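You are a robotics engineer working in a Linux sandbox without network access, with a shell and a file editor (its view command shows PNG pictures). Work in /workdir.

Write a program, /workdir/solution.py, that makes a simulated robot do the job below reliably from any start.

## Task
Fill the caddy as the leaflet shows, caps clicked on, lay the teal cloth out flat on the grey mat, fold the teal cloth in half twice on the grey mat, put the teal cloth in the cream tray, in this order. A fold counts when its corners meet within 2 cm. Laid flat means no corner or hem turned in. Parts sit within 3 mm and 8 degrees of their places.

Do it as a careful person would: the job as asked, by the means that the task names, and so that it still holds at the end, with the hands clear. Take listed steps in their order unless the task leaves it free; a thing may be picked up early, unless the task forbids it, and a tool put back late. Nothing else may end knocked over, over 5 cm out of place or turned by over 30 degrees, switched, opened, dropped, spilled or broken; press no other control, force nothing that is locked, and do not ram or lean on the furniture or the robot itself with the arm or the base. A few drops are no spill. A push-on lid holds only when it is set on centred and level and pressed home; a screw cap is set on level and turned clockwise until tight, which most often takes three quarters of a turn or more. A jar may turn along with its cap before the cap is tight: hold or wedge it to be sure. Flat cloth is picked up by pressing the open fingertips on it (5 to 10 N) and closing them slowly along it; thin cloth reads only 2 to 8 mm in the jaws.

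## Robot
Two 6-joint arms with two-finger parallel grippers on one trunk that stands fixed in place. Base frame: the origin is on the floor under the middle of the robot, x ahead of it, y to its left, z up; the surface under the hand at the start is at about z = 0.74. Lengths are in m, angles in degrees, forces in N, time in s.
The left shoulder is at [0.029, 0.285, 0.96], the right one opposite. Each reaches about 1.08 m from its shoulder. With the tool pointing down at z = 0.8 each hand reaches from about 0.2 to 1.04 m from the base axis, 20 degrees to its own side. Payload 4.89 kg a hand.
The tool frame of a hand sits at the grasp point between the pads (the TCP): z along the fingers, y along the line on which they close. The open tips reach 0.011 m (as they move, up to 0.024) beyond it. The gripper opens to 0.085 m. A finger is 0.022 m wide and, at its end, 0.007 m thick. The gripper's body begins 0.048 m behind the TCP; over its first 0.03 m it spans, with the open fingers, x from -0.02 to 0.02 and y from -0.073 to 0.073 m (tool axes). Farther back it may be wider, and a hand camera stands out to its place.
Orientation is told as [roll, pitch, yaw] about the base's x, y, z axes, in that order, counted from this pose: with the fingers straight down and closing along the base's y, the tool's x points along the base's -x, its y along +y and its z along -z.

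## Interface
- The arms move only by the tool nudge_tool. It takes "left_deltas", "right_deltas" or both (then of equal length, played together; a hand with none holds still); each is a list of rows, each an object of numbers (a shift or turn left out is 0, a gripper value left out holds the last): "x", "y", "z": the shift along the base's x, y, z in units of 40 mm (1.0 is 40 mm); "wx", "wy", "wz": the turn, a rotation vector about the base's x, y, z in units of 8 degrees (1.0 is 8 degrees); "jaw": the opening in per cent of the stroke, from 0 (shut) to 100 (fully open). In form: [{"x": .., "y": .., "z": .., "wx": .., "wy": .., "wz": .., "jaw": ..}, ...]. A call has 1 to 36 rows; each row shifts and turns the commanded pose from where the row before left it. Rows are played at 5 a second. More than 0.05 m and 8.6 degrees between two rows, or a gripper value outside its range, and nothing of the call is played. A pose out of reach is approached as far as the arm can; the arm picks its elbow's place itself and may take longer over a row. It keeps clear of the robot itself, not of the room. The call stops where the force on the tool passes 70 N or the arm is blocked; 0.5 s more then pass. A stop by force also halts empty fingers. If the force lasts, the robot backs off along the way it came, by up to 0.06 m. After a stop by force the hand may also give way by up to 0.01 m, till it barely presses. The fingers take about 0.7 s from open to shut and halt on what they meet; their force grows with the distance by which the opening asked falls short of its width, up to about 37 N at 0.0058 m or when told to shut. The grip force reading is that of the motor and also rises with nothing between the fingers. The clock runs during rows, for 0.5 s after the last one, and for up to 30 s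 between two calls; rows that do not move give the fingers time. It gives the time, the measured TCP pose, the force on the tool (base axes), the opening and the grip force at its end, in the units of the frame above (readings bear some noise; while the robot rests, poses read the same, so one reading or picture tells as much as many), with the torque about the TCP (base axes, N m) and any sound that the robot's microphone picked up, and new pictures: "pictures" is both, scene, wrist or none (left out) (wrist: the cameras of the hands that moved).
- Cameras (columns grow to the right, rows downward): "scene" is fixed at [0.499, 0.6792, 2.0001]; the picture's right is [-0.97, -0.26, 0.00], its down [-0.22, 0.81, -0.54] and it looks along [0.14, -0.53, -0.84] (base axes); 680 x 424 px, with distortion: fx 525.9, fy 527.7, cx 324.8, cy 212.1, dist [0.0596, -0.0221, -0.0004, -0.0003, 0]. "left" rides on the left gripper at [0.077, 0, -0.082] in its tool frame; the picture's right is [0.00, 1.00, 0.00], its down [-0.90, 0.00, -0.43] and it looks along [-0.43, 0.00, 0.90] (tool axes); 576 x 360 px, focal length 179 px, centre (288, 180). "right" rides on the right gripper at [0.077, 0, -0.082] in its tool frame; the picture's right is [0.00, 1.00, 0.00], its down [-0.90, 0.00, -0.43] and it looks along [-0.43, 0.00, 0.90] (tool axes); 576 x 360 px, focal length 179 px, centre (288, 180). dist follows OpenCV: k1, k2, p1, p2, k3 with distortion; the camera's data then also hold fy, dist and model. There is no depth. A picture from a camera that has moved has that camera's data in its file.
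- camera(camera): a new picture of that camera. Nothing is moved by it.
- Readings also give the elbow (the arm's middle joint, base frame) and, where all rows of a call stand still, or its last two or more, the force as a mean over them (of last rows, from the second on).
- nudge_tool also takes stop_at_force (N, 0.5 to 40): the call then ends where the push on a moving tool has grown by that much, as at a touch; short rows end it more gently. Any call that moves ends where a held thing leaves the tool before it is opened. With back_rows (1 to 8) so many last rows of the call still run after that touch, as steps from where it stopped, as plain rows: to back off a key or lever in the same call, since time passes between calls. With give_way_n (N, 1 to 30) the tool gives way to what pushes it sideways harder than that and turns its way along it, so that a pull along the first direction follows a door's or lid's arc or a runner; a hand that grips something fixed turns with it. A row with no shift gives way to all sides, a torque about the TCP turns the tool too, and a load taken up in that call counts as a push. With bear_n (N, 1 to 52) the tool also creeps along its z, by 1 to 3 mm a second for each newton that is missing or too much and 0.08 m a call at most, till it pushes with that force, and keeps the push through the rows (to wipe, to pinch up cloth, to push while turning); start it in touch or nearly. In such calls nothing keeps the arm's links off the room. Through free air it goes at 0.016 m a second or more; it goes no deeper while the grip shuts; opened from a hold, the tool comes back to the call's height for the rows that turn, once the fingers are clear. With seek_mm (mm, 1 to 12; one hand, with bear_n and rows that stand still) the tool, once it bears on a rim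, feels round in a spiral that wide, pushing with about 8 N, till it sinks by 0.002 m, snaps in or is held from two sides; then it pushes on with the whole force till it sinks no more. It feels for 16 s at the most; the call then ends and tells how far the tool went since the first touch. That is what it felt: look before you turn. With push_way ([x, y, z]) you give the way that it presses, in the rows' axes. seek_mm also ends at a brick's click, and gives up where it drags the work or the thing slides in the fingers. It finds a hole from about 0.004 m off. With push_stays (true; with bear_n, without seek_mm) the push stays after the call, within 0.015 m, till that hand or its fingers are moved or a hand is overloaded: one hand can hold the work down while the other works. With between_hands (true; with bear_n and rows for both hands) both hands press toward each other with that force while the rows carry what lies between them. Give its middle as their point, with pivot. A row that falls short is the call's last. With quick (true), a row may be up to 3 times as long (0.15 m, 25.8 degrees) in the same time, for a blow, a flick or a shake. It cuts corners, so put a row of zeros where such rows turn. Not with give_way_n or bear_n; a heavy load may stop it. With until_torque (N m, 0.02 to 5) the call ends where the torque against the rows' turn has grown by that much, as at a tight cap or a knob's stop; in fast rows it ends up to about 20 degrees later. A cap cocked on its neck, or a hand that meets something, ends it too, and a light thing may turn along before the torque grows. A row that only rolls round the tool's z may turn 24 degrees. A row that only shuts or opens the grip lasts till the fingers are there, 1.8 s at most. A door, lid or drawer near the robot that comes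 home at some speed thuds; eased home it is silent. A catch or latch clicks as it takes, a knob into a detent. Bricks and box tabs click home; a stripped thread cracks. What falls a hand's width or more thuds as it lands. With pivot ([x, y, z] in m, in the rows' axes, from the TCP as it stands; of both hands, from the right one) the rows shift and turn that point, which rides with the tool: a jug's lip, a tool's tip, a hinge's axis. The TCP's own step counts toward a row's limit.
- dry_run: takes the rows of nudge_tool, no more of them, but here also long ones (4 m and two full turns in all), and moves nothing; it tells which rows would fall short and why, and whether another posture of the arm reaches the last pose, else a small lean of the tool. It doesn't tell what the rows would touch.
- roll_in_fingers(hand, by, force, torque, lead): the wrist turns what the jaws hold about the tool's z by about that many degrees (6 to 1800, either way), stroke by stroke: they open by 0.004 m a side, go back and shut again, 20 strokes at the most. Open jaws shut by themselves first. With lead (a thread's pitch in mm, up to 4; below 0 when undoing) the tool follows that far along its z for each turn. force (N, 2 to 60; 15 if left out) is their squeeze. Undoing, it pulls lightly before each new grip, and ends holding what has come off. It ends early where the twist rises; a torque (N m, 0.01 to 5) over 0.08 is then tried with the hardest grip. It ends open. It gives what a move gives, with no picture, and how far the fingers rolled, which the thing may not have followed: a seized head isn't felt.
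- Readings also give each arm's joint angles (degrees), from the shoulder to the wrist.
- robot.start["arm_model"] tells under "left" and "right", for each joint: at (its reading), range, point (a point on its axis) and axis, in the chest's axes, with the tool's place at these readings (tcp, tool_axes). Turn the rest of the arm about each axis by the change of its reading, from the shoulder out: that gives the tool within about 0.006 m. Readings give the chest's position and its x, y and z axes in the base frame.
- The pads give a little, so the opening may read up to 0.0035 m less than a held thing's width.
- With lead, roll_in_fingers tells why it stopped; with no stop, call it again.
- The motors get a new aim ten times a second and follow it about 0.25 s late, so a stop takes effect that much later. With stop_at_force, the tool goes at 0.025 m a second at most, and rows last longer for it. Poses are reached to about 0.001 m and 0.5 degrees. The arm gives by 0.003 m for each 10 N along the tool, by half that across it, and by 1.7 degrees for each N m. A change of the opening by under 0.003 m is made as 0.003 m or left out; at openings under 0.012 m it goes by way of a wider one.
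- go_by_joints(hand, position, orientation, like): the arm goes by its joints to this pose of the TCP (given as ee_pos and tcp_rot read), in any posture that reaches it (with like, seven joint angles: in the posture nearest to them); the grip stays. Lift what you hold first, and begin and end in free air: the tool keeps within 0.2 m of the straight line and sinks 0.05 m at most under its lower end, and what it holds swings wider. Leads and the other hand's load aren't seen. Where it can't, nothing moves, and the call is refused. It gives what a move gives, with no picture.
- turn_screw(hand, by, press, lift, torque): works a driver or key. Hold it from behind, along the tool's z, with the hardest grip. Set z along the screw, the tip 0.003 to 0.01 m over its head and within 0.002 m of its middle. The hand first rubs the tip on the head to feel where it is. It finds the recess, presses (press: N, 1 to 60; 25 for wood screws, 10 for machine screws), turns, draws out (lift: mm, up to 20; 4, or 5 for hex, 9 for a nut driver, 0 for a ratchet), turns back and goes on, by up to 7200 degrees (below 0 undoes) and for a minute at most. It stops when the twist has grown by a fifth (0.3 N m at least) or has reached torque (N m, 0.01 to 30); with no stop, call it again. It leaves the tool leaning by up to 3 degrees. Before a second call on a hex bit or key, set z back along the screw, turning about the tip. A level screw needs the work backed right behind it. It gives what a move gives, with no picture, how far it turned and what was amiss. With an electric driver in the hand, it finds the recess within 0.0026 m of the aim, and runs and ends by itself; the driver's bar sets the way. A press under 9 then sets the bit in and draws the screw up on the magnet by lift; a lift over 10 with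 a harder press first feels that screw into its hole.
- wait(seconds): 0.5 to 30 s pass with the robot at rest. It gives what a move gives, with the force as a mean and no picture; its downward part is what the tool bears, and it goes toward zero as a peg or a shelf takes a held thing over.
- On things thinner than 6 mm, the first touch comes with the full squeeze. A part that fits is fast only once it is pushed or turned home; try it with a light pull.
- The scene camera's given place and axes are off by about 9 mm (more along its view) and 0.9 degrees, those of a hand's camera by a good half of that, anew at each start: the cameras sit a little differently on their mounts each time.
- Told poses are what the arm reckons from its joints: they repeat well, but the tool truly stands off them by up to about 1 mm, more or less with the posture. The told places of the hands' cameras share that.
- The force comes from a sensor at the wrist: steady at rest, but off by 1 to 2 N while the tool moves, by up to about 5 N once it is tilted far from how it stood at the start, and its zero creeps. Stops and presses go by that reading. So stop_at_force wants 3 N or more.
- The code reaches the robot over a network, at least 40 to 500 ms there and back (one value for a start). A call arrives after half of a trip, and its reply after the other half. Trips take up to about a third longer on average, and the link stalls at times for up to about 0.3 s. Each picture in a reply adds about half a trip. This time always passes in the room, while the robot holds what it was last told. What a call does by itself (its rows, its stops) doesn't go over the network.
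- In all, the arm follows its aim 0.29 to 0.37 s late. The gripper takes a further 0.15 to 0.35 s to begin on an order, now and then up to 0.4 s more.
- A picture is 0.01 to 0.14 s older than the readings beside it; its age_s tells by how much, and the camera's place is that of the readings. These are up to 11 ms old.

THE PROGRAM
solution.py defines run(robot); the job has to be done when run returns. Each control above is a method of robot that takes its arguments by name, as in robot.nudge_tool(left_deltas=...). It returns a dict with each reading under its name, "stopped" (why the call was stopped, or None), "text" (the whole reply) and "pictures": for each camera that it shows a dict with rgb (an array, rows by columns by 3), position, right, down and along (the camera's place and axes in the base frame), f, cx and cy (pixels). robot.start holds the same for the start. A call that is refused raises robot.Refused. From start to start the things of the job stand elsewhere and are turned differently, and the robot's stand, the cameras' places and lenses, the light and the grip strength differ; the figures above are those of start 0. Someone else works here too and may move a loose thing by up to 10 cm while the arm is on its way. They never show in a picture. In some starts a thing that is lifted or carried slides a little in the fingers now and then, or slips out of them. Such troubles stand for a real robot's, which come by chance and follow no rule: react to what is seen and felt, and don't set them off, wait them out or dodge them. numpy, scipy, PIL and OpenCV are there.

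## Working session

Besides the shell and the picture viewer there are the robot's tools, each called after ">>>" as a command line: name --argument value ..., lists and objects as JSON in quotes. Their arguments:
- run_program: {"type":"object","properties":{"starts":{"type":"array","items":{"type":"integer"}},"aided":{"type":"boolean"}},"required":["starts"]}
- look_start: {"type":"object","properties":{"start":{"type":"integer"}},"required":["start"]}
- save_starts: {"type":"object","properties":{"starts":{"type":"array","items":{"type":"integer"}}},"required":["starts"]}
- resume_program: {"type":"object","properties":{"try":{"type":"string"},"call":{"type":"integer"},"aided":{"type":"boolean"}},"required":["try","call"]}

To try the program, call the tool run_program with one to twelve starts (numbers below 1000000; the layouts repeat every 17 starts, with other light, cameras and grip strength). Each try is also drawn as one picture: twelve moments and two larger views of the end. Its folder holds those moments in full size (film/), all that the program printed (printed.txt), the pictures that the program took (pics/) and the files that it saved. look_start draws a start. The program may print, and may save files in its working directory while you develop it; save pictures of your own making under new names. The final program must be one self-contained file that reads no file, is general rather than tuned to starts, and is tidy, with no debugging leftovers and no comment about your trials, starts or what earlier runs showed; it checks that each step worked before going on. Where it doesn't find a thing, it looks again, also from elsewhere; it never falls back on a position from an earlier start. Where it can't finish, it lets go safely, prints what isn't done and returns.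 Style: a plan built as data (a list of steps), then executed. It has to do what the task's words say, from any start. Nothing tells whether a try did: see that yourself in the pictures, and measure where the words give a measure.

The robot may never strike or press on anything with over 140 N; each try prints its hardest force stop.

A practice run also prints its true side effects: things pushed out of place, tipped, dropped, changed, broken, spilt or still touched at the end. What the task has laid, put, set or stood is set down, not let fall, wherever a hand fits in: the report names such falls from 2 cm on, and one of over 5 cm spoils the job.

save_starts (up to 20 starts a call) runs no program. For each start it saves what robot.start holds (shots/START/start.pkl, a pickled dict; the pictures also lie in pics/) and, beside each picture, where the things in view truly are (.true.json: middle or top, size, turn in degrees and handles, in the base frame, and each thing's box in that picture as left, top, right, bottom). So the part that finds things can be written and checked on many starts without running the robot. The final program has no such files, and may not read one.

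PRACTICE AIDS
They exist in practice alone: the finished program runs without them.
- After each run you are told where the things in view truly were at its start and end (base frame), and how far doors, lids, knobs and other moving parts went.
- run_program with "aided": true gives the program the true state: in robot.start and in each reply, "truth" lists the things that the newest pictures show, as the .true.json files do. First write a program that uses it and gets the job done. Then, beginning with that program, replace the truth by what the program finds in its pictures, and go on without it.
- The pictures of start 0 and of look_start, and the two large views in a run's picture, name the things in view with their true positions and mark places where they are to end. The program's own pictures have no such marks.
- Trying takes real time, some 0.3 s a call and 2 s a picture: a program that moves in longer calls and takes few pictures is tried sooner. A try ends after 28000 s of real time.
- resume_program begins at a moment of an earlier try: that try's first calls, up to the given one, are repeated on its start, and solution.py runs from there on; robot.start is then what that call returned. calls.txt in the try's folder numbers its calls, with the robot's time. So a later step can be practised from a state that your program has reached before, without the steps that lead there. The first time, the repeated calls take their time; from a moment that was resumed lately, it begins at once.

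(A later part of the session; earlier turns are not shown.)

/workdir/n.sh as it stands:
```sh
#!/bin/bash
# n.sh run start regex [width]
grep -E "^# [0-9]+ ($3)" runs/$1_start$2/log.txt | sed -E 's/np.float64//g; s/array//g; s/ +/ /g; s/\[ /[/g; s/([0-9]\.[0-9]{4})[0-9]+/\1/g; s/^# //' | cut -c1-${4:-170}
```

```bash
cd /workdir; cat dev/f_caddy.py dev/f_fallen.py
```

```text
# ---------------------------------------------------------------- filling the caddy

WORKER = "right"
CAMERA_BEHIND = 0.077
JAW_ROOM = 0.016
SQUEEZE = 0.012
CAP_OVERLAP = 0.0105
LOOK_Z = 0.885
CARRY_HEIGHT = 0.025
TRIES = 7
# Rounds of places to look from: ahead and left of the middle of the mat, and height.
VANTAGES = (((-0.09, -0.2, 0.96), (-0.09, -0.37, 0.96), (-0.09, -0.53, 0.96), (0.04, -0.42, 0.97)),
            ((0.02, -0.2, 0.95), (-0.1, -0.05, 0.95), (-0.14, -0.29, 0.92), (-0.14, -0.46, 0.92), (0.03, -0.56, 0.95)),
            ((0.0, -0.33, 0.92), (0.05, -0.08, 0.96), (-0.06, 0.08, 0.98)))


def note_part(place, views, grid, thing, regions):
    """Notes where the part stands, or else lies. A region is its cells, its level, and the doubt about a find there."""
    for allowed, floor, doubt in regions:
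        apart = np.linalg.norm(grid.xy - place.caddy.socket(thing.socket), axis=-1) > 0.03
        foot, standing = find_part(views, grid, thing, allowed & apart, floor)
        note('survey', thing.name, foot, round(standing, 2), off(thing, foot))  #DEV
        if standing >= SHOWS + doubt + 0.15:
            place.standing[thing] = foot
            return
        fallen, lying = find_fallen(views, grid, thing, allowed & (apart | (thing not in CAPS.values())), floor)
        note('survey lying', fallen, round(lying, 2))  #DEV
        if lying >= max(SHOWS + doubt, standing) + 0.12:
            place.lying[thing] = fallen
            return
        if standing >= SHOWS + doubt:
            place.standing[thing] = foot
            return


def survey(place, wanted=None, rounds=1, gap=STROKE):
    """Notes where the caddy and the loose parts are; looks from more places till it has seen the wanted one."""
    grid, views = place.grid(0.002), []
    grid = Grid(grid.low, (grid.xy[-1, -1, 0], place.spot(0, 0.2)[1]), grid.cell)
    before_leaflet = (grid.xy - place.mat.centre) @ heading(place.mat.yaw) < 0.17
    for number, spots in enumerate(VANTAGES, 1):
        views += [place.look_from(WORKER, place.hover(WORKER, place.spot(x, y), z, gap=gap)) for x, y, z in spots]
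        if number < rounds:
            continue
        place.caddy = place.caddy or find_caddy(views, grid)
        if place.caddy is None:
            continue
        caddy = place.caddy.covers(grid.xy)
        table = place.table.covers(grid.xy) & ~caddy
        regions = [(table & before_leaflet, TABLE_Z, 0.0)]
        if number == len(VANTAGES):
            regions += [(caddy, RIM_Z, 0.05), (caddy, SOCKET_FLOOR_Z, 0.05), (table, TABLE_Z, 0.25)]
        place.standing, place.lying = {}, {}
        for thing in PARTS:
            if thing not in place.placed:
                note_part(place, views, grid, thing, regions)
        if wanted is None or wanted in place.standing or wanted in place.lying:
            return
    raise Failed(f"the {wanted.name if place.caddy and wanted else 'caddy'} is not to be seen")


def pitched(yaw, pitch):
    return down(yaw, pitch * heading(yaw))


def look_down_on(place, xy, yaw=0.0, gap=STROKE, z=LOOK_Z):
    """A picture with the camera right over the point, or as near to that as the arm reaches."""
    for offset in (CAMERA_BEHIND, 0.05, 0.02):
        pose = Pose(at(xy + offset * heading(yaw), z), down(yaw), gap)
        if place.rig.reaches(WORKER, pose.position, pose.axes):
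            return place.look_from(WORKER, pose, z)
    return place.look_from(WORKER, place.hover(WORKER, xy, z, yaw, gap), z)


def measure_caddy(place, gap=STROKE, z=LOOK_Z):
    """Takes the caddy's exact place from a close view, and gives that view."""
    for tried in range(4):
        if place.caddy is None:
            survey(place, None, min(1 + tried // 2, len(VANTAGES)), gap)
        view = look_down_on(place, place.caddy.centre - [0.02 + 0.01 * tried, 0.0], gap=gap, z=z)
        place.caddy = fit_caddy(view, place.caddy)
        if place.caddy:
            return view
    raise Failed("the caddy's sockets can't be made out")


def obstacles(place, but):
    """What stands on the table, as upright cylinders: place, radius and height."""
    feet = [(thing, foot[:2], foot[2] - TABLE_Z) for thing, foot in place.standing.items() if thing != but]
    feet += [(thing, place.caddy.socket(thing.socket), z - TABLE_Z) for thing, z in place.placed.items()]
    cylinders = [(xy, max(upper, lower) / 1000, raised + top / 1000)
                 for thing, xy, raised in feet for _, top, upper, _, lower in thing.bands]
    cylinders += [(fallen.middle[:2], thing.height / 2, fallen.middle[2] + thing.radius - TABLE_Z)
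                  for thing, fallen in place.lying.items() if thing != but]
    return cylinders + [(place.caddy.socket(colour), rim + 0.003, RIM_Z - TABLE_Z) for colour, (_, _, rim) in SOCKETS.items()]


def hand_boxes(grip, half_gap, pitch):
    """Fingers, links, body, camera and wrist of a hand with its tips at this height, as level boxes: the height of
    the underside, how far the middle lies behind the tips, and half the size."""
    sin, cos = np.sin(np.radians(pitch)), np.cos(np.radians(pitch))
    shapes = ((-0.004, 0.0, (0.012, half_gap + 0.014)), (0.034, 0.0, (0.02, half_gap + 0.032)),
              (0.07, 0.0, (0.03, 0.073)), (0.086, CAMERA_BEHIND, (0.025, 0.035)), (0.13, 0.0, (0.045, 0.05)),
              (0.2, 0.0, (0.06, 0.06)))
    return [(grip + up * cos - back * sin - (size[0] - 0.012) * abs(sin), up * sin + back * cos, size)
            for up, back, size in shapes]


def clearance(xy, yaw, behind, size, spot, radius):
    outside = np.abs((spot - xy) @ frame(yaw) + [behind, 0.0]) - size
    return np.linalg.norm(np.maximum(outside, 0), axis=-1) + np.minimum(outside.max(-1), 0) - radius


def room(others, boxes, xy, yaw):
    """How far the boxes of a hand stay from the obstacles."""
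    return np.min([clearance(xy, yaw, behind, size, spot, radius) for underside, behind, size in boxes
                   for spot, radius, top in others if top > underside] or [np.inf], 0)


def grasp_yaw(place, thing, xy, pitch):
    """The turn of the hand that keeps it farthest from the part's neighbours."""
    boxes, others = hand_boxes(thing.grip, thing.radius + JAW_ROOM / 2, pitch), obstacles(place, thing)
    return max(np.arange(-90, 91, 7.5), key=lambda yaw: min(room(others, boxes, xy, yaw), 0.015) - 2e-5 * abs(yaw))


def grips(rig, thing):
    return 0.0015 - SQUEEZE < rig.gap(WORKER) - 2 * thing.radius < 0.003


class Hold:
    """A part in the hand: where its foot is in the tool's axes, and where it was taken from."""

    def __init__(self, rig, thing, pitch, foot):
        self.rig, self.thing, self.pitch = rig, thing, pitch
        self.origin, self.floor, self.yaw = foot[:2], foot[2], rig.yaw(WORKER)
        self.offset = rig.axes(WORKER).T @ (foot - rig.position(WORKER))

    def foot(self):
        return self.rig.position(WORKER) + self.rig.axes(WORKER) @ self.offset

    def pose(self, xy, z, yaw):
        """The hand's pose that has the part upright with its foot there."""
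        axes = pitched(yaw, self.pitch)
        return Pose(at(xy, z) - axes @ self.offset, axes)

    def firm(self):
        return grips(self.rig, self.thing)

    def sag(self, view):
        """How far the part has slid down in the fingers; the hold takes a clear slide into account."""
        slides = np.arange(0, self.thing.height - self.thing.grip, 0.002)
        fits = [match_part(view, self.thing, self.foot() - slide * UP, 2)[1] or 0.0 for slide in slides]
        note('sag', np.round(fits, 2)[:14], inhand(self.rig, self.thing))  #DEV
        slide = slides[np.argmax(fits)] if max(fits) > fits[0] + 0.06 else 0.0
        self.offset = self.offset - self.rig.axes(WORKER).T @ (slide * UP)
        return slide


def low_way(place, hold, goal, yaw):
    """Poses that take a held part to the goal round its neighbours rather than over them, so that it can't fall far."""
    thing, start, first_yaw = hold.thing, hold.foot()[:2], place.rig.yaw(WORKER)
    grid = Grid(np.minimum(start, goal) - 0.12, np.maximum(start, goal) + [0.03, 0.12], 0.01)
    sag = min(CARRY_HEIGHT, 0.6 * (thing.height - thing.grip))
    boxes = [(0.01 - sag, 0.0, (0.9 * thing.radius,) * 2)] + hand_boxes(thing.grip, thing.radius, hold.pitch)
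    height = np.full(grid.xy.shape[:2], CARRY_HEIGHT)
    for spot, radius, top in obstacles(place, thing):
        for underside, behind, size in boxes:
            for angle in np.linspace(first_yaw, yaw, 1 + int(abs(yaw - first_yaw) / 12 + 0.8)):
                near = clearance(grid.xy, angle, behind, size, spot, radius) < 0.012
                height[near] = np.maximum(height[near], top + 0.01 - underside)
    toll = 1 + 100 * (height - CARRY_HEIGHT) + 30 * ~place.table.covers(grid.xy, -0.04)
    cells, links = np.arange(height.size).reshape(height.shape), []
    for here, there in ((cells[1:], cells[:-1]), (cells[:, 1:], cells[:, :-1]),
                        (cells[1:, 1:], cells[:-1, :-1]), (cells[1:, :-1], cells[:-1, 1:])):
        length = dist(*grid.xy.reshape(-1, 2)[[here[0, 0], there[0, 0]]])
        links.append([length * (toll.flat[here.ravel()] + toll.flat[there.ravel()]), here.ravel(), there.ravel()])
    costs, heres, theres = (np.concatenate(column) for column in zip(*links))
    first, last = (cells[tuple(np.round(grid.index(xy)).astype(int))] for xy in (start, goal))
    onward = dijkstra(sparse.coo_matrix((costs, (heres, theres)), (height.size,) * 2), False, last, True)[1]
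    way = [first]
    while way[-1] != last:
        way.append(onward[way[-1]])
    points = [start, *grid.xy.reshape(-1, 2)[way[1:-1]], goal]
    heights = ndimage.grey_closing(height.flat[[first, *way[1:-1], last]], 7, mode="nearest")
    levels, yaws, poses = TABLE_Z + np.maximum(heights[:-1], heights[1:]), np.linspace(first_yaw, yaw, len(points)), []
    for k, level in enumerate(levels):
        if k == 0 or level != levels[k - 1]:
            poses.append(hold.pose(points[k], level, yaws[k]))
        poses.append(hold.pose(points[k + 1], level, yaws[k + 1]))
    note('way', len(points), np.round(heights * 1000).astype(int)[::2])  #DEV
    return poses


def locate(place, thing, pitch):
    """The foot of a loose part, from a close view, and the yaw at which to take it. A fallen one is stood up first."""
    top_hides_colour, misses = thing.bands[0][0] is None and thing.bands[0][4] > 5, 0
    for _ in range(2 * TRIES):
        if thing not in place.standing and thing not in place.lying:
            survey(place, thing, min(1 + misses // 2, len(VANTAGES)))
        lay = place.lying.pop(thing, None)
        foot = lay.middle - thing.radius * UP if lay else place.standing.pop(thing)
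        yaw = grasp_yaw(place, thing, foot[:2], pitch)
        aside = 0.07 * (top_hides_colour and not lay) * heading(yaw)
        view = look_down_on(place, foot[:2] - aside, yaw, 2 * thing.radius + JAW_ROOM)
        seen, quality = fit_part(view, thing, foot, 14)
        note('pick', thing.name, yaw, seen, round(quality, 2), off(thing, seen))  #DEV
        fallen = how_fallen(view, thing, seen if quality > STANDS else foot, quality)
        if fallen:
            tip_up(place, thing, fallen, lay)
        elif quality > STANDS:
            return seen, grasp_yaw(place, thing, seen[:2], pitch)
        else:
            misses += 1
    raise Failed(f"the {thing.name} doesn't stand where it can be taken")


def lower(place, position, short):
    """Lowers the hand toward a point till it is held up, and on past a mere brush. Gives the height that is left."""
    rig = place.rig
    for _ in range(4):
        before = rig.position(WORKER)[2]
        rig.go(WORKER, Pose(position), step=0.004, stop_at_force=5)
        left = rig.position(WORKER)[2] - position[2]
        if left < short or before - rig.position(WORKER)[2] < 0.001:
            break
    return left


def let_go(place, thing):
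    rig, place.hold = place.rig, None
    rig.set_gap(**{WORKER: 2 * thing.radius + 0.009})
    here = rig.position(WORKER)
    rig.shift(0.015, **{WORKER: Pose(here + (thing.height - thing.grip + 0.01) * UP)})
    rig.shift(**{WORKER: Pose(at(here, max(LOOK_Z, rig.position(WORKER)[2])))})


def stand_down(place, hold):
    """Sets the part down on the table where it is."""
    xy = hold.foot()[:2]
    lower(place, hold.pose(xy, TABLE_Z - 0.01, place.rig.yaw(WORKER)).position, 0.014)
    place.standing[hold.thing] = at(xy, hold.floor)


def pick_up(place, thing, pitch):
    """Takes the part and lifts it off the table. Gives the hold, or None if the hand is empty."""
    rig = place.rig
    foot, yaw = locate(place, thing, pitch)
    axes, slant = pitched(yaw, pitch), np.radians(pitch)
    tips = foot + at(0.006 * np.tan(slant) * heading(yaw), thing.grip + 0.011 * np.sin(slant))
    grasp = tips - tip_reach(2 * thing.radius) * axes[:, 2]
    rig.go(WORKER, Pose(at(grasp, LOOK_Z), axes), Pose(grasp + (thing.height - thing.grip + 0.012) * UP), still=1)
    seen, quality = fit_part(rig.look(WORKER), thing, foot, 6)
    note('hover', (seen - foot) * 1000, round(quality, 2))  #DEV
    if quality < 0.5 or dist(seen, foot) > 0.005 or lower(place, grasp, 0.002) > 0.002:
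        rig.go(WORKER, Pose(at(rig.position(WORKER), LOOK_Z)))
        return None
    rig.go(WORKER, Pose(grasp, axes), still=1)
    hold = place.hold = Hold(rig, thing, pitch, foot)
    rig.set_gap(**{WORKER: 2 * thing.radius - SQUEEZE})
    if hold.firm() and rig.go(WORKER, Pose(grasp + CARRY_HEIGHT * UP), step=0.01, still=1) and hold.firm():
        if hold.sag(rig.look(WORKER)) == 0:
            return hold
        stand_down(place, hold)
    let_go(place, thing)
    return None


def pitch_for(place, thing):
    """How far the fingers must point forward for the arm to reach the part's place in the caddy."""
    xy = place.caddy.socket(thing.socket)
    for pitch in range(0, 45, 5):
        if place.rig.reaches(WORKER, at(xy + [0.004, 0], LOOK_Z + 0.01), pitched(place.caddy.yaw, pitch)):
            break
    return pitch


def bear(place, hold, xy, yaw):
    """Carries the part to over this point; False if it fell on the way."""
    place.rig.go(WORKER, *low_way(place, hold, xy, yaw), step=0.0145, still=1)
    if not hold.firm(): note('SLIP', hold.foot())  #DEV
    return hold.firm()


def put_back(place, hold):
    if bear(place, hold, hold.origin, hold.yaw):
        stand_down(place, hold)


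def bring_over(place, hold, beside, z):
    """Brings the part's foot just over the height z at its socket, or that far beside the socket's middle.
    Gives that point; None if the part fell."""
    rig, socket = place.rig, hold.thing.socket
    for _ in range(3):
        if not bear(place, hold, place.caddy.socket(socket) + beside, place.caddy.yaw):
            return None
        view = rig.look(WORKER)
        hold.sag(view)
        caddy = fit_caddy(view, place.caddy)
        note('over', caddy and (caddy.socket(socket) - place.caddy.socket(socket)) * 1000, int(np.sum(np.abs(fit_caddy.fit.fun) < 0.0007)))  #DEV
        if caddy and dist(caddy.socket(socket), place.caddy.socket(socket)) < 0.003:
            break
        before = place.caddy.centre
        measure_caddy(place, None, LOOK_Z + hold.thing.grip)
        if dist(before, place.caddy.centre) < 0.003:
            rig.go(WORKER, Pose(at(hold.pose(place.caddy.socket(socket), z, 0.0).position, rig.position(WORKER)[2])))
            break
    xy = place.caddy.socket(socket) + beside
    for clear in (0.01, 0.006):
        rig.go(WORKER, hold.pose(xy, z + clear, place.caddy.yaw), step=0.015, still=1)
    return xy if hold.firm() else None


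def feel_in(place, hold, xy, z):
    """Lowers the part till its foot is at the height z, feeling for the way in if it catches. False if it finds none."""
    rig, home = place.rig, hold.pose(xy, z, place.caddy.yaw).position
    if lower(place, home - 0.006 * UP, 0.009) > 0.011:
        note('SNAG', (rig.position(WORKER) - home) * 1000)  #DEV
        rig.play({WORKER: [{}] * 3}, bear_n=8, seek_mm=4, push_way=DOWNWARD)
    note('seat', (rig.position(WORKER) - home) * 1000)  #DEV
    return rig.position(WORKER)[2] < home[2] + 0.007


def shows(place, view, thing, z):
    """Whether the view shows the part in its socket, with its foot at this height."""
    xy = place.caddy.socket(thing.socket)
    foot, quality = fit_part(view, thing, at(xy, z), 4)
    note('sits', thing.name, (foot[:2] - xy) * 1000, round(quality, 2), true_of(thing))  #DEV
    return quality > thing.match and dist(foot[:2], xy) < 0.006


def sits(place, thing, z):
    """Looks at the part's socket from above, and if that leaves a doubt, from two sides."""
    return shows(place, measure_caddy(place), thing, z) or any(
        shows(place, look_down_on(place, place.caddy.socket(thing.socket) + beside, z=LOOK_Z + 0.02), thing, z)
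        for beside in ([-0.12, 0.0], [-0.07, 0.1]))


def set_in_socket(place, thing):
    for _ in range(TRIES):
        hold = pick_up(place, thing, pitch_for(place, thing))
        if hold is None:
            continue
        xy = bring_over(place, hold, 0.0, RIM_Z)
        if xy is not None and not feel_in(place, hold, xy, SOCKET_FLOOR_Z):
            put_back(place, hold)
        let_go(place, thing)
        if sits(place, thing, SOCKET_FLOOR_Z):
            place.standing.pop(thing, None)
            place.placed[thing] = SOCKET_FLOOR_Z
            return
    raise Failed(f"the {thing.name} can't be put in")


def press_home(place, snaps):
    """Pushes down harder and harder till a cap has snapped on since this count of snaps."""
    rig = place.rig
    for force in (18, 26, 36):
        rig.play({WORKER: [{}] * 8}, bear_n=force, push_way=DOWNWARD)
        note('press', force, rig.snaps - snaps)  #DEV
        if rig.snaps > snaps:
            break
    rig.go(WORKER, Pose(rig.position(WORKER) + 0.002 * UP), step=0.003)


def put_cap_on(place, colour):
    rig, thing, host = place.rig, CAPS[colour], BOTTLES[colour]
    seat, snaps = SOCKET_FLOOR_Z + host.height - CAP_OVERLAP, place.rig.snaps
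    for _ in range(TRIES):
        view = look_down_on(place, place.caddy.socket(colour))
        neck, quality = fit_part(view, host, at(place.caddy.socket(colour), SOCKET_FLOOR_Z), 4)
        beside = neck[:2] - place.caddy.socket(colour)
        note('neck', beside * 1000, round(quality, 2), off(host, neck))  #DEV
        if quality < 0.55 or np.linalg.norm(beside) > 0.003:
            measure_caddy(place)
            continue
        hold = pick_up(place, thing, pitch_for(place, host))
        if hold is None:
            continue
        xy = bring_over(place, hold, beside, seat + CAP_OVERLAP)
        if xy is not None:
            if feel_in(place, hold, xy, seat):
                press_home(place, snaps)
            if rig.snaps == snaps and hold.firm():
                put_back(place, hold)
        let_go(place, thing)
        if sits(place, thing, seat):
            if rig.snaps == snaps:
                top = tips_over(place, WORKER, place.caddy.socket(colour), seat + thing.height - MAT_Z, down())
                place.fly(LOOK_Z, **{WORKER: Pose(top.position + 0.012 * UP, top.axes, 0.0)})
                lower(place, top.position - 0.005 * UP, 0.01)
                press_home(place, snaps)
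                let_go(place, thing)
            if rig.snaps > snaps:
                place.standing.pop(thing, None)
                place.placed[thing] = seat
                return
    raise Failed(f"the {thing.name} can't be clicked on")


def check_caddy(place):
    """Looks the filled caddy over, and puts back what has come out of it meanwhile."""
    views = [measure_caddy(place), look_down_on(place, place.caddy.centre - [0.14, 0.03], z=LOOK_Z + 0.02)]
    for thing in [*CAPS.values(), *TOOLS]:
        z = place.placed[thing]
        if not (any(shows(place, view, thing, z) for view in views) or sits(place, thing, z)):
            del place.placed[thing]
            if thing in TOOLS:
                set_in_socket(place, thing)
            else:
                put_cap_on(place, thing.socket)


# ---------------------------------------------------------------- standing a fallen part up

SLANT = 35
INSIDE_TIPS = 0.006


def free_spot(place, thing, near, about):
    """A point and a yaw, near those given, at which the hand has room to slant sideways both ways."""
    rig, others = place.rig, obstacles(place, thing)
    spots = np.array([place.spot(x, y) for x in np.arange(-0.15, 0.1, 0.02) for y in np.arange(-0.54, 0.06, 0.02)
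                      if abs(y + MAT_SIDE / 2) > 0.045])
    spots = spots[place.table.covers(spots, -0.06) & (np.linalg.norm(spots, axis=1) > 0.53)]
    cost = 0.01 * np.linalg.norm(spots - near, axis=1) + [0.004 * on_mat(place, xy) for xy in spots]
    boxes = [(0.0, 0.0, (0.06, 0.04))] + hand_boxes(0.008, 0.03, SLANT) + hand_boxes(0.008, 0.03, SLANT - 90)
    found = []
    for yaw in (-120, -105, -90, -75, -60, 60, 75, 90, 105):
        scores = np.minimum(room(others, boxes, spots, yaw), 0.018) - cost - 1e-5 * abs(wrap(yaw - about))
        found += [(score, xy, yaw) for score, xy in zip(scores, spots)
                  if abs(wrap(yaw - bearing(xy - rig.models[WORKER].points[0, :2]) - 90, 180)) < 16]
    for score, xy, yaw in sorted(found, key=lambda f: -f[0]):
        if all(rig.reaches(WORKER, at(xy, z), pitched(yaw, pitch)) for pitch in (SLANT, SLANT - 90) for z in (TABLE_Z, LOOK_Z)):
            note('spot', round(score, 3), xy, yaw)  #DEV
            return at(xy, MAT_Z if on_mat(place, xy) else TABLE_Z), yaw
    raise Failed(f"there is no room to stand the {thing.name} up")


def move_fallen(place, thing, point, axes, goal, last_axes, height):
    """Grips the part at a point of its axis, and sets that point down at the goal. False if the part isn't held."""
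    rig = place.rig
    grasp = point + max(TABLE_Z + 0.013 - point[2], 0) * UP - (tip_reach(2 * thing.radius) - INSIDE_TIPS) * axes[:, 2]
    place.fly(LOOK_Z, 1, **{WORKER: Pose(at(grasp, height), axes, 2 * thing.radius + JAW_ROOM)})
    short = lower(place, grasp, 0.002)
    goal = goal - last_axes @ axes.T @ (point - rig.position(WORKER))
    if short < thing.radius + INSIDE_TIPS:
        rig.set_gap(**{WORKER: 2 * thing.radius - SQUEEZE})
    note('grasp', round(1000 * short, 1), rig.gap(WORKER))  #DEV
    if grips(rig, thing):
        rig.go(WORKER, Pose(at(grasp, height)), Pose(at(goal, height), last_axes), Pose(goal + 0.015 * UP), step=0.015, still=1)
    held = grips(rig, thing)
    if held:
        short = lower(place, goal - 0.012 * UP, 0.02)
        note('set', round(1000 * short - 12, 1))  #DEV
    let_go(place, thing)
    return held


def tip_up(place, thing, fallen, lay):
    """Lays a fallen part where there is room. Once it lies there, takes it with the hand slanting from over its top,
    and sets it down turned up by a quarter turn. lay is how it lay when last known."""
    rig, xy, angle = place.rig, fallen.middle[:2], fallen.angle
    if angle is not None and lay and (thing in CAPS.values() or on_mat(place, xy)):
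        angle = lay.angle + wrap(angle - lay.angle, 180)
    spot, last = free_spot(place, thing, xy, -90 if angle is None else angle + 180)
    ready = dist(xy, spot[:2]) < 0.04 and (angle is None or abs(wrap(angle + 180 - last)) < 30)
    along = max(0.014, 0.42 * thing.height)
    if angle is None:
        point, yaw = fallen.middle, last if ready else grasp_yaw(place, thing, xy, 0)
    else:
        point, yaw = fallen.middle + at((along - thing.height / 2) * heading(angle), 0), wrap(angle + 180)
    if ready:
        axes, last_axes, height = pitched(yaw, SLANT), pitched(last, SLANT - 90), point[2] + 0.06
    else:
        axes = rig.leaning(WORKER, [point, at(point, LOOK_Z)], down(wrap(yaw, 180)), True)
        last_axes, height = turn((last - yaw) * UP) @ axes, LOOK_Z
    upright = ready and angle is not None
    goal = spot + (along if upright else thing.radius) * UP
    note('tip_up', thing.name, ready, angle, fallen.middle)  #DEV
    if not move_fallen(place, thing, point, axes, goal, last_axes, height):
        place.lying[thing] = fallen._replace(angle=angle or 0.0)
    elif upright:
        place.standing[thing] = spot
    else:
        place.lying[thing] = Fallen(goal, last + 180)
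```

```bash
cd /workdir; cat dev/x_top.py; for s in 21 26 29 32 33; do echo "== $s"; ./n.sh 072 $s 'STATE|survey|pick|fell|tip_up|spot|grasp|set |SLIP|SNAG|sits|FINAL' 150 | head -42; done
```

```text
def true_state(place,thing):
    t=true_thing(thing); return t['tilt'], np.array(t['centre'])
def topple(place,thing,rng):
    rig=place.rig
    hold=pick_up(place,thing,0 if rig.reaches(WORKER,at(place.standing[thing][:2],.9),down()) else 20)
    if hold is None: return
    xy=hold.foot()[:2]; yaw=rig.yaw(WORKER)
    if rng.random()<.5 or thing in CAPS.values():
        g=place.caddy.centre+[-.11,rng.uniform(-.1,.1)]
        if min(dist(g,p[:2]) for p in place.standing.values())>.06 and rig.reaches(WORKER,at(g,.87),down()): xy=g
    if CADDY: xy=place.caddy.centre+[rng.uniform(-.04,0),rng.uniform(-.07,.07)]
    lean=rng.uniform(*((5,30) if CADDY else (35,52)))*heading(rng.uniform(-120,120)); ax=down(yaw,lean)
    z=.74+thing.grip+(rng.uniform(.05,.08) if thing in CAPS.values() else .03)
    if not rig.reaches(WORKER,at(xy,.87),ax): ax=down(yaw,[40,0])
    rig.go(WORKER,Pose(at(rig.position(WORKER),.87)),Pose(at(xy,.87),ax),Pose(at(xy,max(z+.02*CADDY,.815))))
    rig.set_gap(right=.06); place.hold=None
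    rig.go(WORKER,Pose(at(xy,.9)))
def run(robot):
    global CADDY
    place=Workplace(robot); rig=place.rig
    v=variant(); CADDY=v['caddy']
    get_bearings(place); measure_caddy(place)
    rng=np.random.default_rng(v['seed']); t=PARTS[v['part']]
    for k in range(3):
        topple(place,t,rng); rig.look('scene'); note('STATE',t.name,true_state(place,t))
        if true_state(place,t)[0]>20 or CADDY: break
        place.standing[t]=at(true_state(place,t)[1],TABLE_Z)
    place.standing.pop(t,None)
    limit(place,330)
    if t in CAPS.values():
        pick_up(place,t,0)
    else: set_in_socket(place,t)
    rig.look('scene'); note('FINAL',t.name,true_state(place,t))
== 21
23 survey lens polish bottle [0.634 -0.4535 0.74 ] 0.83 [0. -0.5]
23 survey alcohol bottle [0.6442 -0.3808 0.74 ] 0.82 [0.2 0.2]
23 survey screen spray bottle [0.6052 -0.5449 0.74 ] 0.87 [0.2 -0.9]
23 survey green cap [0.6381 -0.2155 0.74 ] 0.9 [0.1 0.5]
23 survey red cap [0.5393 -0.2634 0.74 ] 0.89 [0.3 0.6]
23 survey blue cap [0.7974 -0.48 0.74 ] 0.91 [-0.6 -0. ]
23 survey putty pot [0.7061 -0.258 0.74 ] 0.88 [0.1 1. ]
23 survey air blower [0.5539 -0.3405 0.74 ] 0.9 [-0.1 0.5]
23 survey swab tube [0.6329 -0.3281 0.74 ] 0.79 [-0.1 0.9]
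23 survey lens brush [0.6968 -0.357 0.74 ] 0.63 [-4.2 -1. ]
27 pick screen spray bottle 0.0 [0.6053 -0.5434 0.74 ] 0.97 [0.3 0.6]
27 fell? screen spray bottle 0.97 0.52 1.01
38 STATE screen spray bottle (109, ([0.824, -0.41 , 0.77 ]))
46 survey lens polish bottle [0.6337 -0.4533 0.74 ] 0.83 [-0.3 -0.3]
46 survey alcohol bottle [0.644 -0.3808 0.74 ] 0.82 [-0. 0.2]
46 survey screen spray bottle [0.5557 0.0931 0.74 ] 0.15 [-268.3 503.1]
46 survey lying Fallen(middle=([0.8334, -0.4388, 0.757 ]), angle=(105.0)) 0.53
46 survey green cap [0.6379 -0.2154 0.74 ] 0.9 [-0.1 0.6]
46 survey red cap [0.5389 -0.2634 0.74 ] 0.89 [-0.1 0.6]
46 survey blue cap [0.7971 -0.4801 0.74 ] 0.91 [-0.9 -0.1]
46 survey putty pot [0.706 -0.2581 0.74 ] 0.88 [0. 0.9]
46 survey air blower [0.5535 -0.3403 0.74 ] 0.9 [-0.5 0.7]
46 survey swab tube [0.6327 -0.3279 0.74 ] 0.79 [-0.3 1.1]
46 survey lens brush [0.6968 -0.357 0.74 ] 0.64 [-4.2 -1. ]
56 survey lens polish bottle [0.6336 -0.4536 0.74 ] 0.85 [-0.4 -0.6]
56 survey alcohol bottle [0.644 -0.3811 0.74 ] 0.85 [0. -0.1]
56 survey screen spray bottle [0.5054 0.2056 0.74 ] 0.14 [-318.6 615.6]
56 survey lying Fallen(middle=([0.8334, -0.4348, 0.757 ]), angle=(112.5)) 0.49
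56 survey green cap [0.6379 -0.2153 0.74 ] 0.92 [-0.1 0.7]
56 survey red cap [0.539 -0.2632 0.74 ] 0.91 [-0. 0.8]
56 survey blue cap [0.7971 -0.4799 0.74 ] 0.92 [-0.9 0.1]
56 survey putty pot [0.7059 -0.2584 0.74 ] 0.89 [-0.1 0.6]
56 survey air blower [0.5536 -0.3403 0.74 ] 0.92 [-0.4 0.7]
56 survey swab tube [0.6328 -0.3283 0.74 ] 0.82 [-0.2 0.7]
56 survey lens brush [0.6948 -0.3575 0.74 ] 0.59 [-6.2 -1.5]
56 survey lying Fallen(middle=([0.7274, -0.3568, 0.751 ]), angle=(0.0)) 0.56
62 survey lens polish bottle [0.6335 -0.4537 0.74 ] 0.86 [-0.5 -0.7]
62 survey alcohol bottle [0.6439 -0.3811 0.74 ] 0.85 [-0.1 -0.1]
62 survey screen spray bottle [0.5079 0.0302 0.74 ] 0.14 [-316.1 440.2]
62 survey lying Fallen(middle=([0.8354, -0.4348, 0.757 ]), angle=(120.0)) 0.46
62 survey screen spray bottle [0.8577 -0.3846 0.76 ] 0.15 [33.7 25.4]
62 survey lying Fallen(middle=([0.8174, -0.3888, 0.777 ]), angle=(97.5)) 0.73
== 26
23 survey lens polish bottle [0.6048 -0.2035 0.74 ] 0.82 [-0.2 0.5]
23 survey alcohol bottle [0.7124 -0.3673 0.74 ] 0.85 [0.4 -0.3]
23 survey screen spray bottle [0.752 -0.2713 0.74 ] 0.88 [1. 0.7]
23 survey green cap [0.7771 -0.3692 0.74 ] 0.89 [1.1 -0.2]
23 survey red cap [0.6767 -0.196 0.74 ] 0.9 [-0.3 -0. ]
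23 survey blue cap [0.7326 -0.2066 0.74 ] 0.91 [-0.4 0.4]
23 survey putty pot [0.6594 -0.2652 0.74 ] 0.83 [0.4 -0.2]
23 survey air blower [0.8289 -0.5008 0.74 ] 0.9 [0.9 -0.8]
23 survey swab tube [0.6344 -0.4629 0.74 ] 0.77 [0.4 -1.9]
23 survey lens brush [0.6216 -0.3408 0.74 ] 0.83 [-0.4 -0.8]
27 pick air blower 0.0 [0.8286 -0.5005 0.74 ] 0.97 [0.6 -0.5]
27 fell? air blower 0.97 0.71 0.9
38 STATE air blower (0, ([0.831, -0.522, 0.781]))
40 pick air blower 0.0 [0.8316 -0.5221 0.74 ] 0.97 [0.6 -0.1]
40 fell? air blower 0.97 0.73 0.87
51 STATE air blower (91, ([0.391, -1.243, 0.023]))
59 survey lens polish bottle [0.6048 -0.2034 0.74 ] 0.83 [-0.2 0.6]
59 survey alcohol bottle [0.7124 -0.3674 0.74 ] 0.85 [0.4 -0.4]
59 survey screen spray bottle [0.752 -0.2713 0.74 ] 0.88 [1. 0.7]
59 survey green cap [0.7771 -0.3692 0.74 ] 0.9 [1.1 -0.2]
59 survey red cap [0.6769 -0.1961 0.74 ] 0.91 [-0.1 -0.1]
59 survey blue cap [0.7325 -0.2067 0.74 ] 0.91 [-0.5 0.3]
59 survey putty pot [0.6594 -0.2652 0.74 ] 0.83 [0.4 -0.2]
59 survey air blower [0.8127 -0.2567 0.74 ] 0.47 [504.7 931.3]
59 survey lying Fallen(middle=([0.8066, -0.251 , 0.761 ]), angle=(180.0)) 0.56
59 survey swab tube [0.6344 -0.4622 0.74 ] 0.78 [0.4 -1.2]
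59 survey lens brush [0.6217 -0.3406 0.74 ] 0.83 [-0.3 -0.6]
61 pick air blower 15.0 [0.8245 -0.2519 0.74 ] 0.62 [516.5 936.1]
61 fell? air blower 0.62 0.72 1.02
61 spot 0.016 [0.833 -0.4749] 75
61 tip_up air blower False 240.0 [0.8285 -0.2599 0.761 ]
64 grasp -1.1 0.0507
69 pick air blower 45.0 [0.8305 -0.2516 0.74 ] 0.73 [522.5 936.4]
69 fell? air blower 0.73 0.72 1.0
69 spot 0.015 [0.853 -0.4748] 90
69 tip_up air blower False 315.0 [0.8435 -0.2596 0.761 ]
72 grasp -0.7 0.0492
77 pick air blower -52.5 [0.8335 -0.2545 0.74 ] 0.72 [525.5 933.5]
77 fell? air blower 0.72 0.71 1.01
77 spot 0.015 [0.833 -0.4749] 90
77 tip_up air blower False 315.0 [0.8415 -0.2615 0.761 ]
80 grasp -0.7 0.0492
== 29
23 survey lens polish bottle [0.5729 -0.2403 0.74 ] 0.83 [-1.1 1.7]
23 survey alcohol bottle [0.7404 -0.1641 0.74 ] 0.87 [0.4 1.9]
23 survey screen spray bottle [0.7284 -0.4086 0.74 ] 0.87 [0.4 0.4]
23 survey green cap [0.7104 -0.3039 0.74 ] 0.9 [-0.6 1.1]
23 survey red cap [0.6648 -0.374 0.74 ] 0.86 [-0.2 1. ]
23 survey blue cap [0.6418 -0.2902 0.74 ] 0.9 [-0.2 0.8]
23 survey putty pot [0.6312 -0.215 0.74 ] 0.87 [0.2 2. ]
23 survey air blower [0.8754 -0.4535 0.74 ] 0.88 [-0.6 -0.5]
23 survey swab tube [0.6055 -0.5001 0.74 ] 0.74 [-0.5 0.9]
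23 survey lens brush [0.5778 -0.0222 0.74 ] 0.84 [-1.2 2.8]
27 pick lens brush 0.0 [0.5798 -0.0243 0.74 ] 0.9 [0.8 0.7]
27 fell? lens brush 0.9 0.7 1.0
38 STATE lens brush (73, ([0.843, -0.26 , 0.765]))
46 survey lens polish bottle [0.5732 -0.2403 0.74 ] 0.83 [-0.8 1.7]
46 survey alcohol bottle [0.7406 -0.1641 0.74 ] 0.86 [0.6 1.9]
46 survey screen spray bottle [0.7286 -0.4088 0.74 ] 0.87 [0.6 0.2]
46 survey green cap [0.7107 -0.3039 0.74 ] 0.89 [-0.3 1.1]
46 survey red cap [0.6647 -0.3739 0.74 ] 0.87 [-0.3 1.1]
46 survey blue cap [0.6418 -0.2901 0.74 ] 0.9 [-0.2 0.9]
46 survey putty pot [0.6311 -0.2151 0.74 ] 0.86 [0.1 1.9]
46 survey air blower [0.8755 -0.4533 0.74 ] 0.88 [-0.5 -0.3]
46 survey swab tube [0.6056 -0.5001 0.74 ] 0.74 [-0.4 0.9]
46 survey lens brush [0.8124 -0.2416 0.74 ] 0.12 [-30.6 18.4]
46 survey lying Fallen(middle=([0.7943, -0.3261, 0.751 ]), angle=(7.5)) 0.41
56 survey lens polish bottle [0.5733 -0.2408 0.74 ] 0.86 [-0.7 1.2]
56 survey alcohol bottle [0.7404 -0.1643 0.74 ] 0.89 [0.4 1.7]
56 survey screen spray bottle [0.7286 -0.4088 0.74 ] 0.9 [0.6 0.2]
56 survey green cap [0.7106 -0.304 0.74 ] 0.91 [-0.4 1. ]
56 survey red cap [0.6645 -0.3741 0.74 ] 0.9 [-0.5 0.9]
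56 survey blue cap [0.6418 -0.2902 0.74 ] 0.93 [-0.2 0.8]
56 survey putty pot [0.6311 -0.2154 0.74 ] 0.88 [0.1 1.6]
56 survey air blower [0.8756 -0.4531 0.74 ] 0.91 [-0.4 -0.1]
56 survey swab tube [0.606 -0.4996 0.74 ] 0.8 [0. 1.4]
56 survey lens brush [0.8124 -0.2967 0.74 ] 0.14 [-30.6 -36.7]
56 survey lying Fallen(middle=([0.7943, -0.3261, 0.751 ]), angle=(7.5)) 0.4
62 survey lens polish bottle [0.5733 -0.2408 0.74 ] 0.86 [-0.7 1.2]
62 survey alcohol bottle [0.7401 -0.1647 0.74 ] 0.89 [0.1 1.3]
62 survey screen spray bottle [0.7284 -0.409 0.74 ] 0.9 [0.4 -0. ]
62 survey green cap [0.7104 -0.304 0.74 ] 0.92 [-0.6 1. ]
62 survey red cap [0.6646 -0.3741 0.74 ] 0.89 [-0.4 0.9]
62 survey blue cap [0.6416 -0.2904 0.74 ] 0.94 [-0.4 0.6]
62 survey putty pot [0.6311 -0.2156 0.74 ] 0.85 [0.1 1.4]
== 32
23 survey lens polish bottle [0.5937 -0.2611 0.74 ] 0.82 [-0.3 -0.1]
23 survey alcohol bottle [0.4744 -0.0837 0.74 ] 0.8 [-0.6 0.3]
23 survey screen spray bottle [0.5153 -0.2599 0.74 ] 0.86 [-0.7 -0.9]
23 survey green cap [0.5837 -0.1623 0.74 ] 0.89 [-0.3 -0.3]
23 survey red cap [0.5721 -0.2055 0.74 ] 0.89 [0.1 -0.5]
23 survey blue cap [0.6656 -0.3007 0.74 ] 0.91 [0.6 -0.7]
23 survey putty pot [0.5749 -0.4739 0.74 ] 0.83 [-0.1 -1.9]
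23 survey air blower [0.7169 -0.4526 0.74 ] 0.9 [-0.1 -1.6]
23 survey swab tube [0.6487 -0.1926 0.74 ] 0.81 [-0.3 -0.6]
23 survey lens brush [0.5535 -0.4173 0.74 ] 0.59 [-4.5 -6.3]
23 survey lying Fallen(middle=([0.5595, -0.4185, 0.751 ]), angle=(292.5)) 0.5
27 pick lens polish bottle 0.0 [0.5929 -0.2615 0.74 ] 0.92 [-1.1 -0.5]
27 fell? lens polish bottle 0.92 0.43 0.99
38 STATE lens polish bottle (0, ([0.742, -0.241, 0.777]))
46 survey lens polish bottle [0.4748 -0.0853 0.74 ] 0.29 [-267.2 155.7]
46 survey lying Fallen(middle=([0.5835, -0.1345, 0.753 ]), angle=(90.0)) 0.46
46 survey alcohol bottle [0.4742 -0.0839 0.74 ] 0.8 [-0.8 0.1]
46 survey screen spray bottle [0.5151 -0.2597 0.74 ] 0.86 [-0.9 -0.7]
46 survey green cap [0.5831 -0.162 0.74 ] 0.89 [-0.9 -0. ]
46 survey red cap [0.5717 -0.2053 0.74 ] 0.89 [-0.3 -0.3]
46 survey blue cap [0.6652 -0.3003 0.74 ] 0.92 [0.2 -0.3]
46 survey putty pot [0.5748 -0.4738 0.74 ] 0.82 [-0.2 -1.8]
46 survey air blower [0.7165 -0.4524 0.74 ] 0.9 [-0.5 -1.4]
46 survey swab tube [0.6486 -0.1924 0.74 ] 0.81 [-0.4 -0.4]
46 survey lens brush [0.5534 -0.4173 0.74 ] 0.59 [-4.6 -6.3]
46 survey lying Fallen(middle=([0.5595, -0.4185, 0.751 ]), angle=(292.5)) 0.49
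56 survey lens polish bottle [0.4748 -0.0847 0.74 ] 0.31 [-267.2 156.3]
56 survey lying Fallen(middle=([0.5835, -0.1365, 0.753 ]), angle=(90.0)) 0.45
56 survey alcohol bottle [0.4742 -0.0836 0.74 ] 0.84 [-0.8 0.4]
56 survey screen spray bottle [0.5152 -0.26 0.74 ] 0.89 [-0.8 -1. ]
56 survey green cap [0.5832 -0.1619 0.74 ] 0.91 [-0.8 0.1]
56 survey red cap [0.5716 -0.2053 0.74 ] 0.91 [-0.4 -0.3]
56 survey blue cap [0.6652 -0.3004 0.74 ] 0.94 [0.2 -0.4]
56 survey putty pot [0.5748 -0.4738 0.74 ] 0.82 [-0.2 -1.8]
56 survey air blower [0.7171 -0.4525 0.74 ] 0.92 [0.1 -1.5]
56 survey swab tube [0.6486 -0.1927 0.74 ] 0.82 [-0.4 -0.7]
56 survey lens brush [0.5544 -0.403 0.74 ] 0.57 [-3.6 8. ]
56 survey lying Fallen(middle=([0.5575, -0.4225, 0.751 ]), angle=(277.5)) 0.5
62 survey lens polish bottle [0.4747 -0.0847 0.74 ] 0.32 [-267.3 156.3]
62 survey lying Fallen(middle=([0.5835, -0.1345, 0.753 ]), angle=(90.0)) 0.45
62 survey lens polish bottle [0.7303 -0.2459 0.76 ] 0.53 [-11.7 -4.9]
62 survey lying Fallen(middle=([0.7375, -0.2405, 0.773 ]), angle=(7.5)) 0.52
== 33
23 survey lens polish bottle [0.3318 -0.4079 0.74 ] 0.77 [1.8 3.1]
23 survey alcohol bottle [0.3914 -0.5383 0.74 ] 0.84 [1.4 2.7]
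23 survey screen spray bottle [0.4031 -0.1996 0.74 ] 0.87 [3.1 2.4]
23 survey green cap [0.3381 -0.2509 0.74 ] 0.86 [2.1 3.1]
23 survey red cap [0.2897 -0.2069 0.74 ] 0.88 [2.7 2.1]
23 survey blue cap [0.3172 -0.3136 0.74 ] 0.9 [2.2 3.4]
23 survey putty pot [0.4574 -0.345 0.74 ] 0.91 [2.4 2. ]
23 survey air blower [0.4477 -0.2759 0.74 ] 0.83 [0.7 -2.9]
23 survey swab tube [0.5383 -0.5042 0.74 ] 0.8 [1.3 2.8]
23 survey lens brush [0.6027 -0.5077 0.74 ] 0.68 [-4.3 6.3]
27 pick swab tube 0.0 [0.5391 -0.505 0.74 ] 0.69 [2.1 2. ]
27 fell? swab tube 0.69 0.45 1.0
38 STATE swab tube (90, ([0.583, -0.501, 0.754]))
46 survey lens polish bottle [0.3319 -0.4081 0.74 ] 0.78 [1.9 2.9]
46 survey alcohol bottle [0.3917 -0.5383 0.74 ] 0.84 [1.7 2.7]
46 survey screen spray bottle [0.403 -0.1998 0.74 ] 0.87 [3. 2.2]
46 survey green cap [0.3386 -0.251 0.74 ] 0.87 [2.6 3. ]
46 survey red cap [0.29 -0.2068 0.74 ] 0.88 [3. 2.2]
46 survey blue cap [0.3166 -0.3146 0.74 ] 0.9 [1.6 2.4]
46 survey putty pot [0.4573 -0.3451 0.74 ] 0.91 [2.3 1.9]
46 survey air blower [0.4488 -0.276 0.74 ] 0.84 [1.8 -3. ]
46 survey swab tube [0.4471 -0.3495 0.74 ] 0.39 [-135.9 151.5]
46 survey lying Fallen(middle=([0.5886, -0.4968, 0.754 ]), angle=(37.5)) 0.76
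46 survey lens brush [0.6047 -0.5126 0.74 ] 0.53 [-3.3 2.4]
46 survey lying Fallen(middle=([0.6186, -0.5208, 0.751 ]), angle=(330.0)) 0.56
48 pick swab tube -45.0 [0.5881 -0.4984 0.74 ] 0.6 [5.1 2.6]
48 fell? swab tube 0.6 0.89 0.97
48 spot 0.015 [0.4933 -0.5248] -90
48 tip_up swab tube False 30.0 [0.5856 -0.4988 0.754 ]
51 grasp 59.0 0.0449
56 pick swab tube -30.0 [0.5869 -0.4976 0.74 ] 0.6 [3.9 3.4]
56 fell? swab tube 0.6 0.9 0.88
56 spot 0.015 [0.4933 -0.5248] -90
56 tip_up swab tube False 30.0 [0.5856 -0.4988 0.754 ]
59 grasp 58.9 0.0449
64 pick swab tube -30.0 [0.5868 -0.4972 0.74 ] 0.6 [3.8 3.8]
64 fell? swab tube 0.6 0.9 0.9
64 spot 0.015 [0.4933 -0.5248] -90
64 tip_up swab tube False 30.0 [0.5856 -0.4988 0.754 ]
67 grasp 59.1 0.0436
72 pick swab tube -30.0 [0.5871 -0.4976 0.74 ] 0.6 [4.1 3.4]
72 fell? swab tube 0.6 0.9 0.85
```

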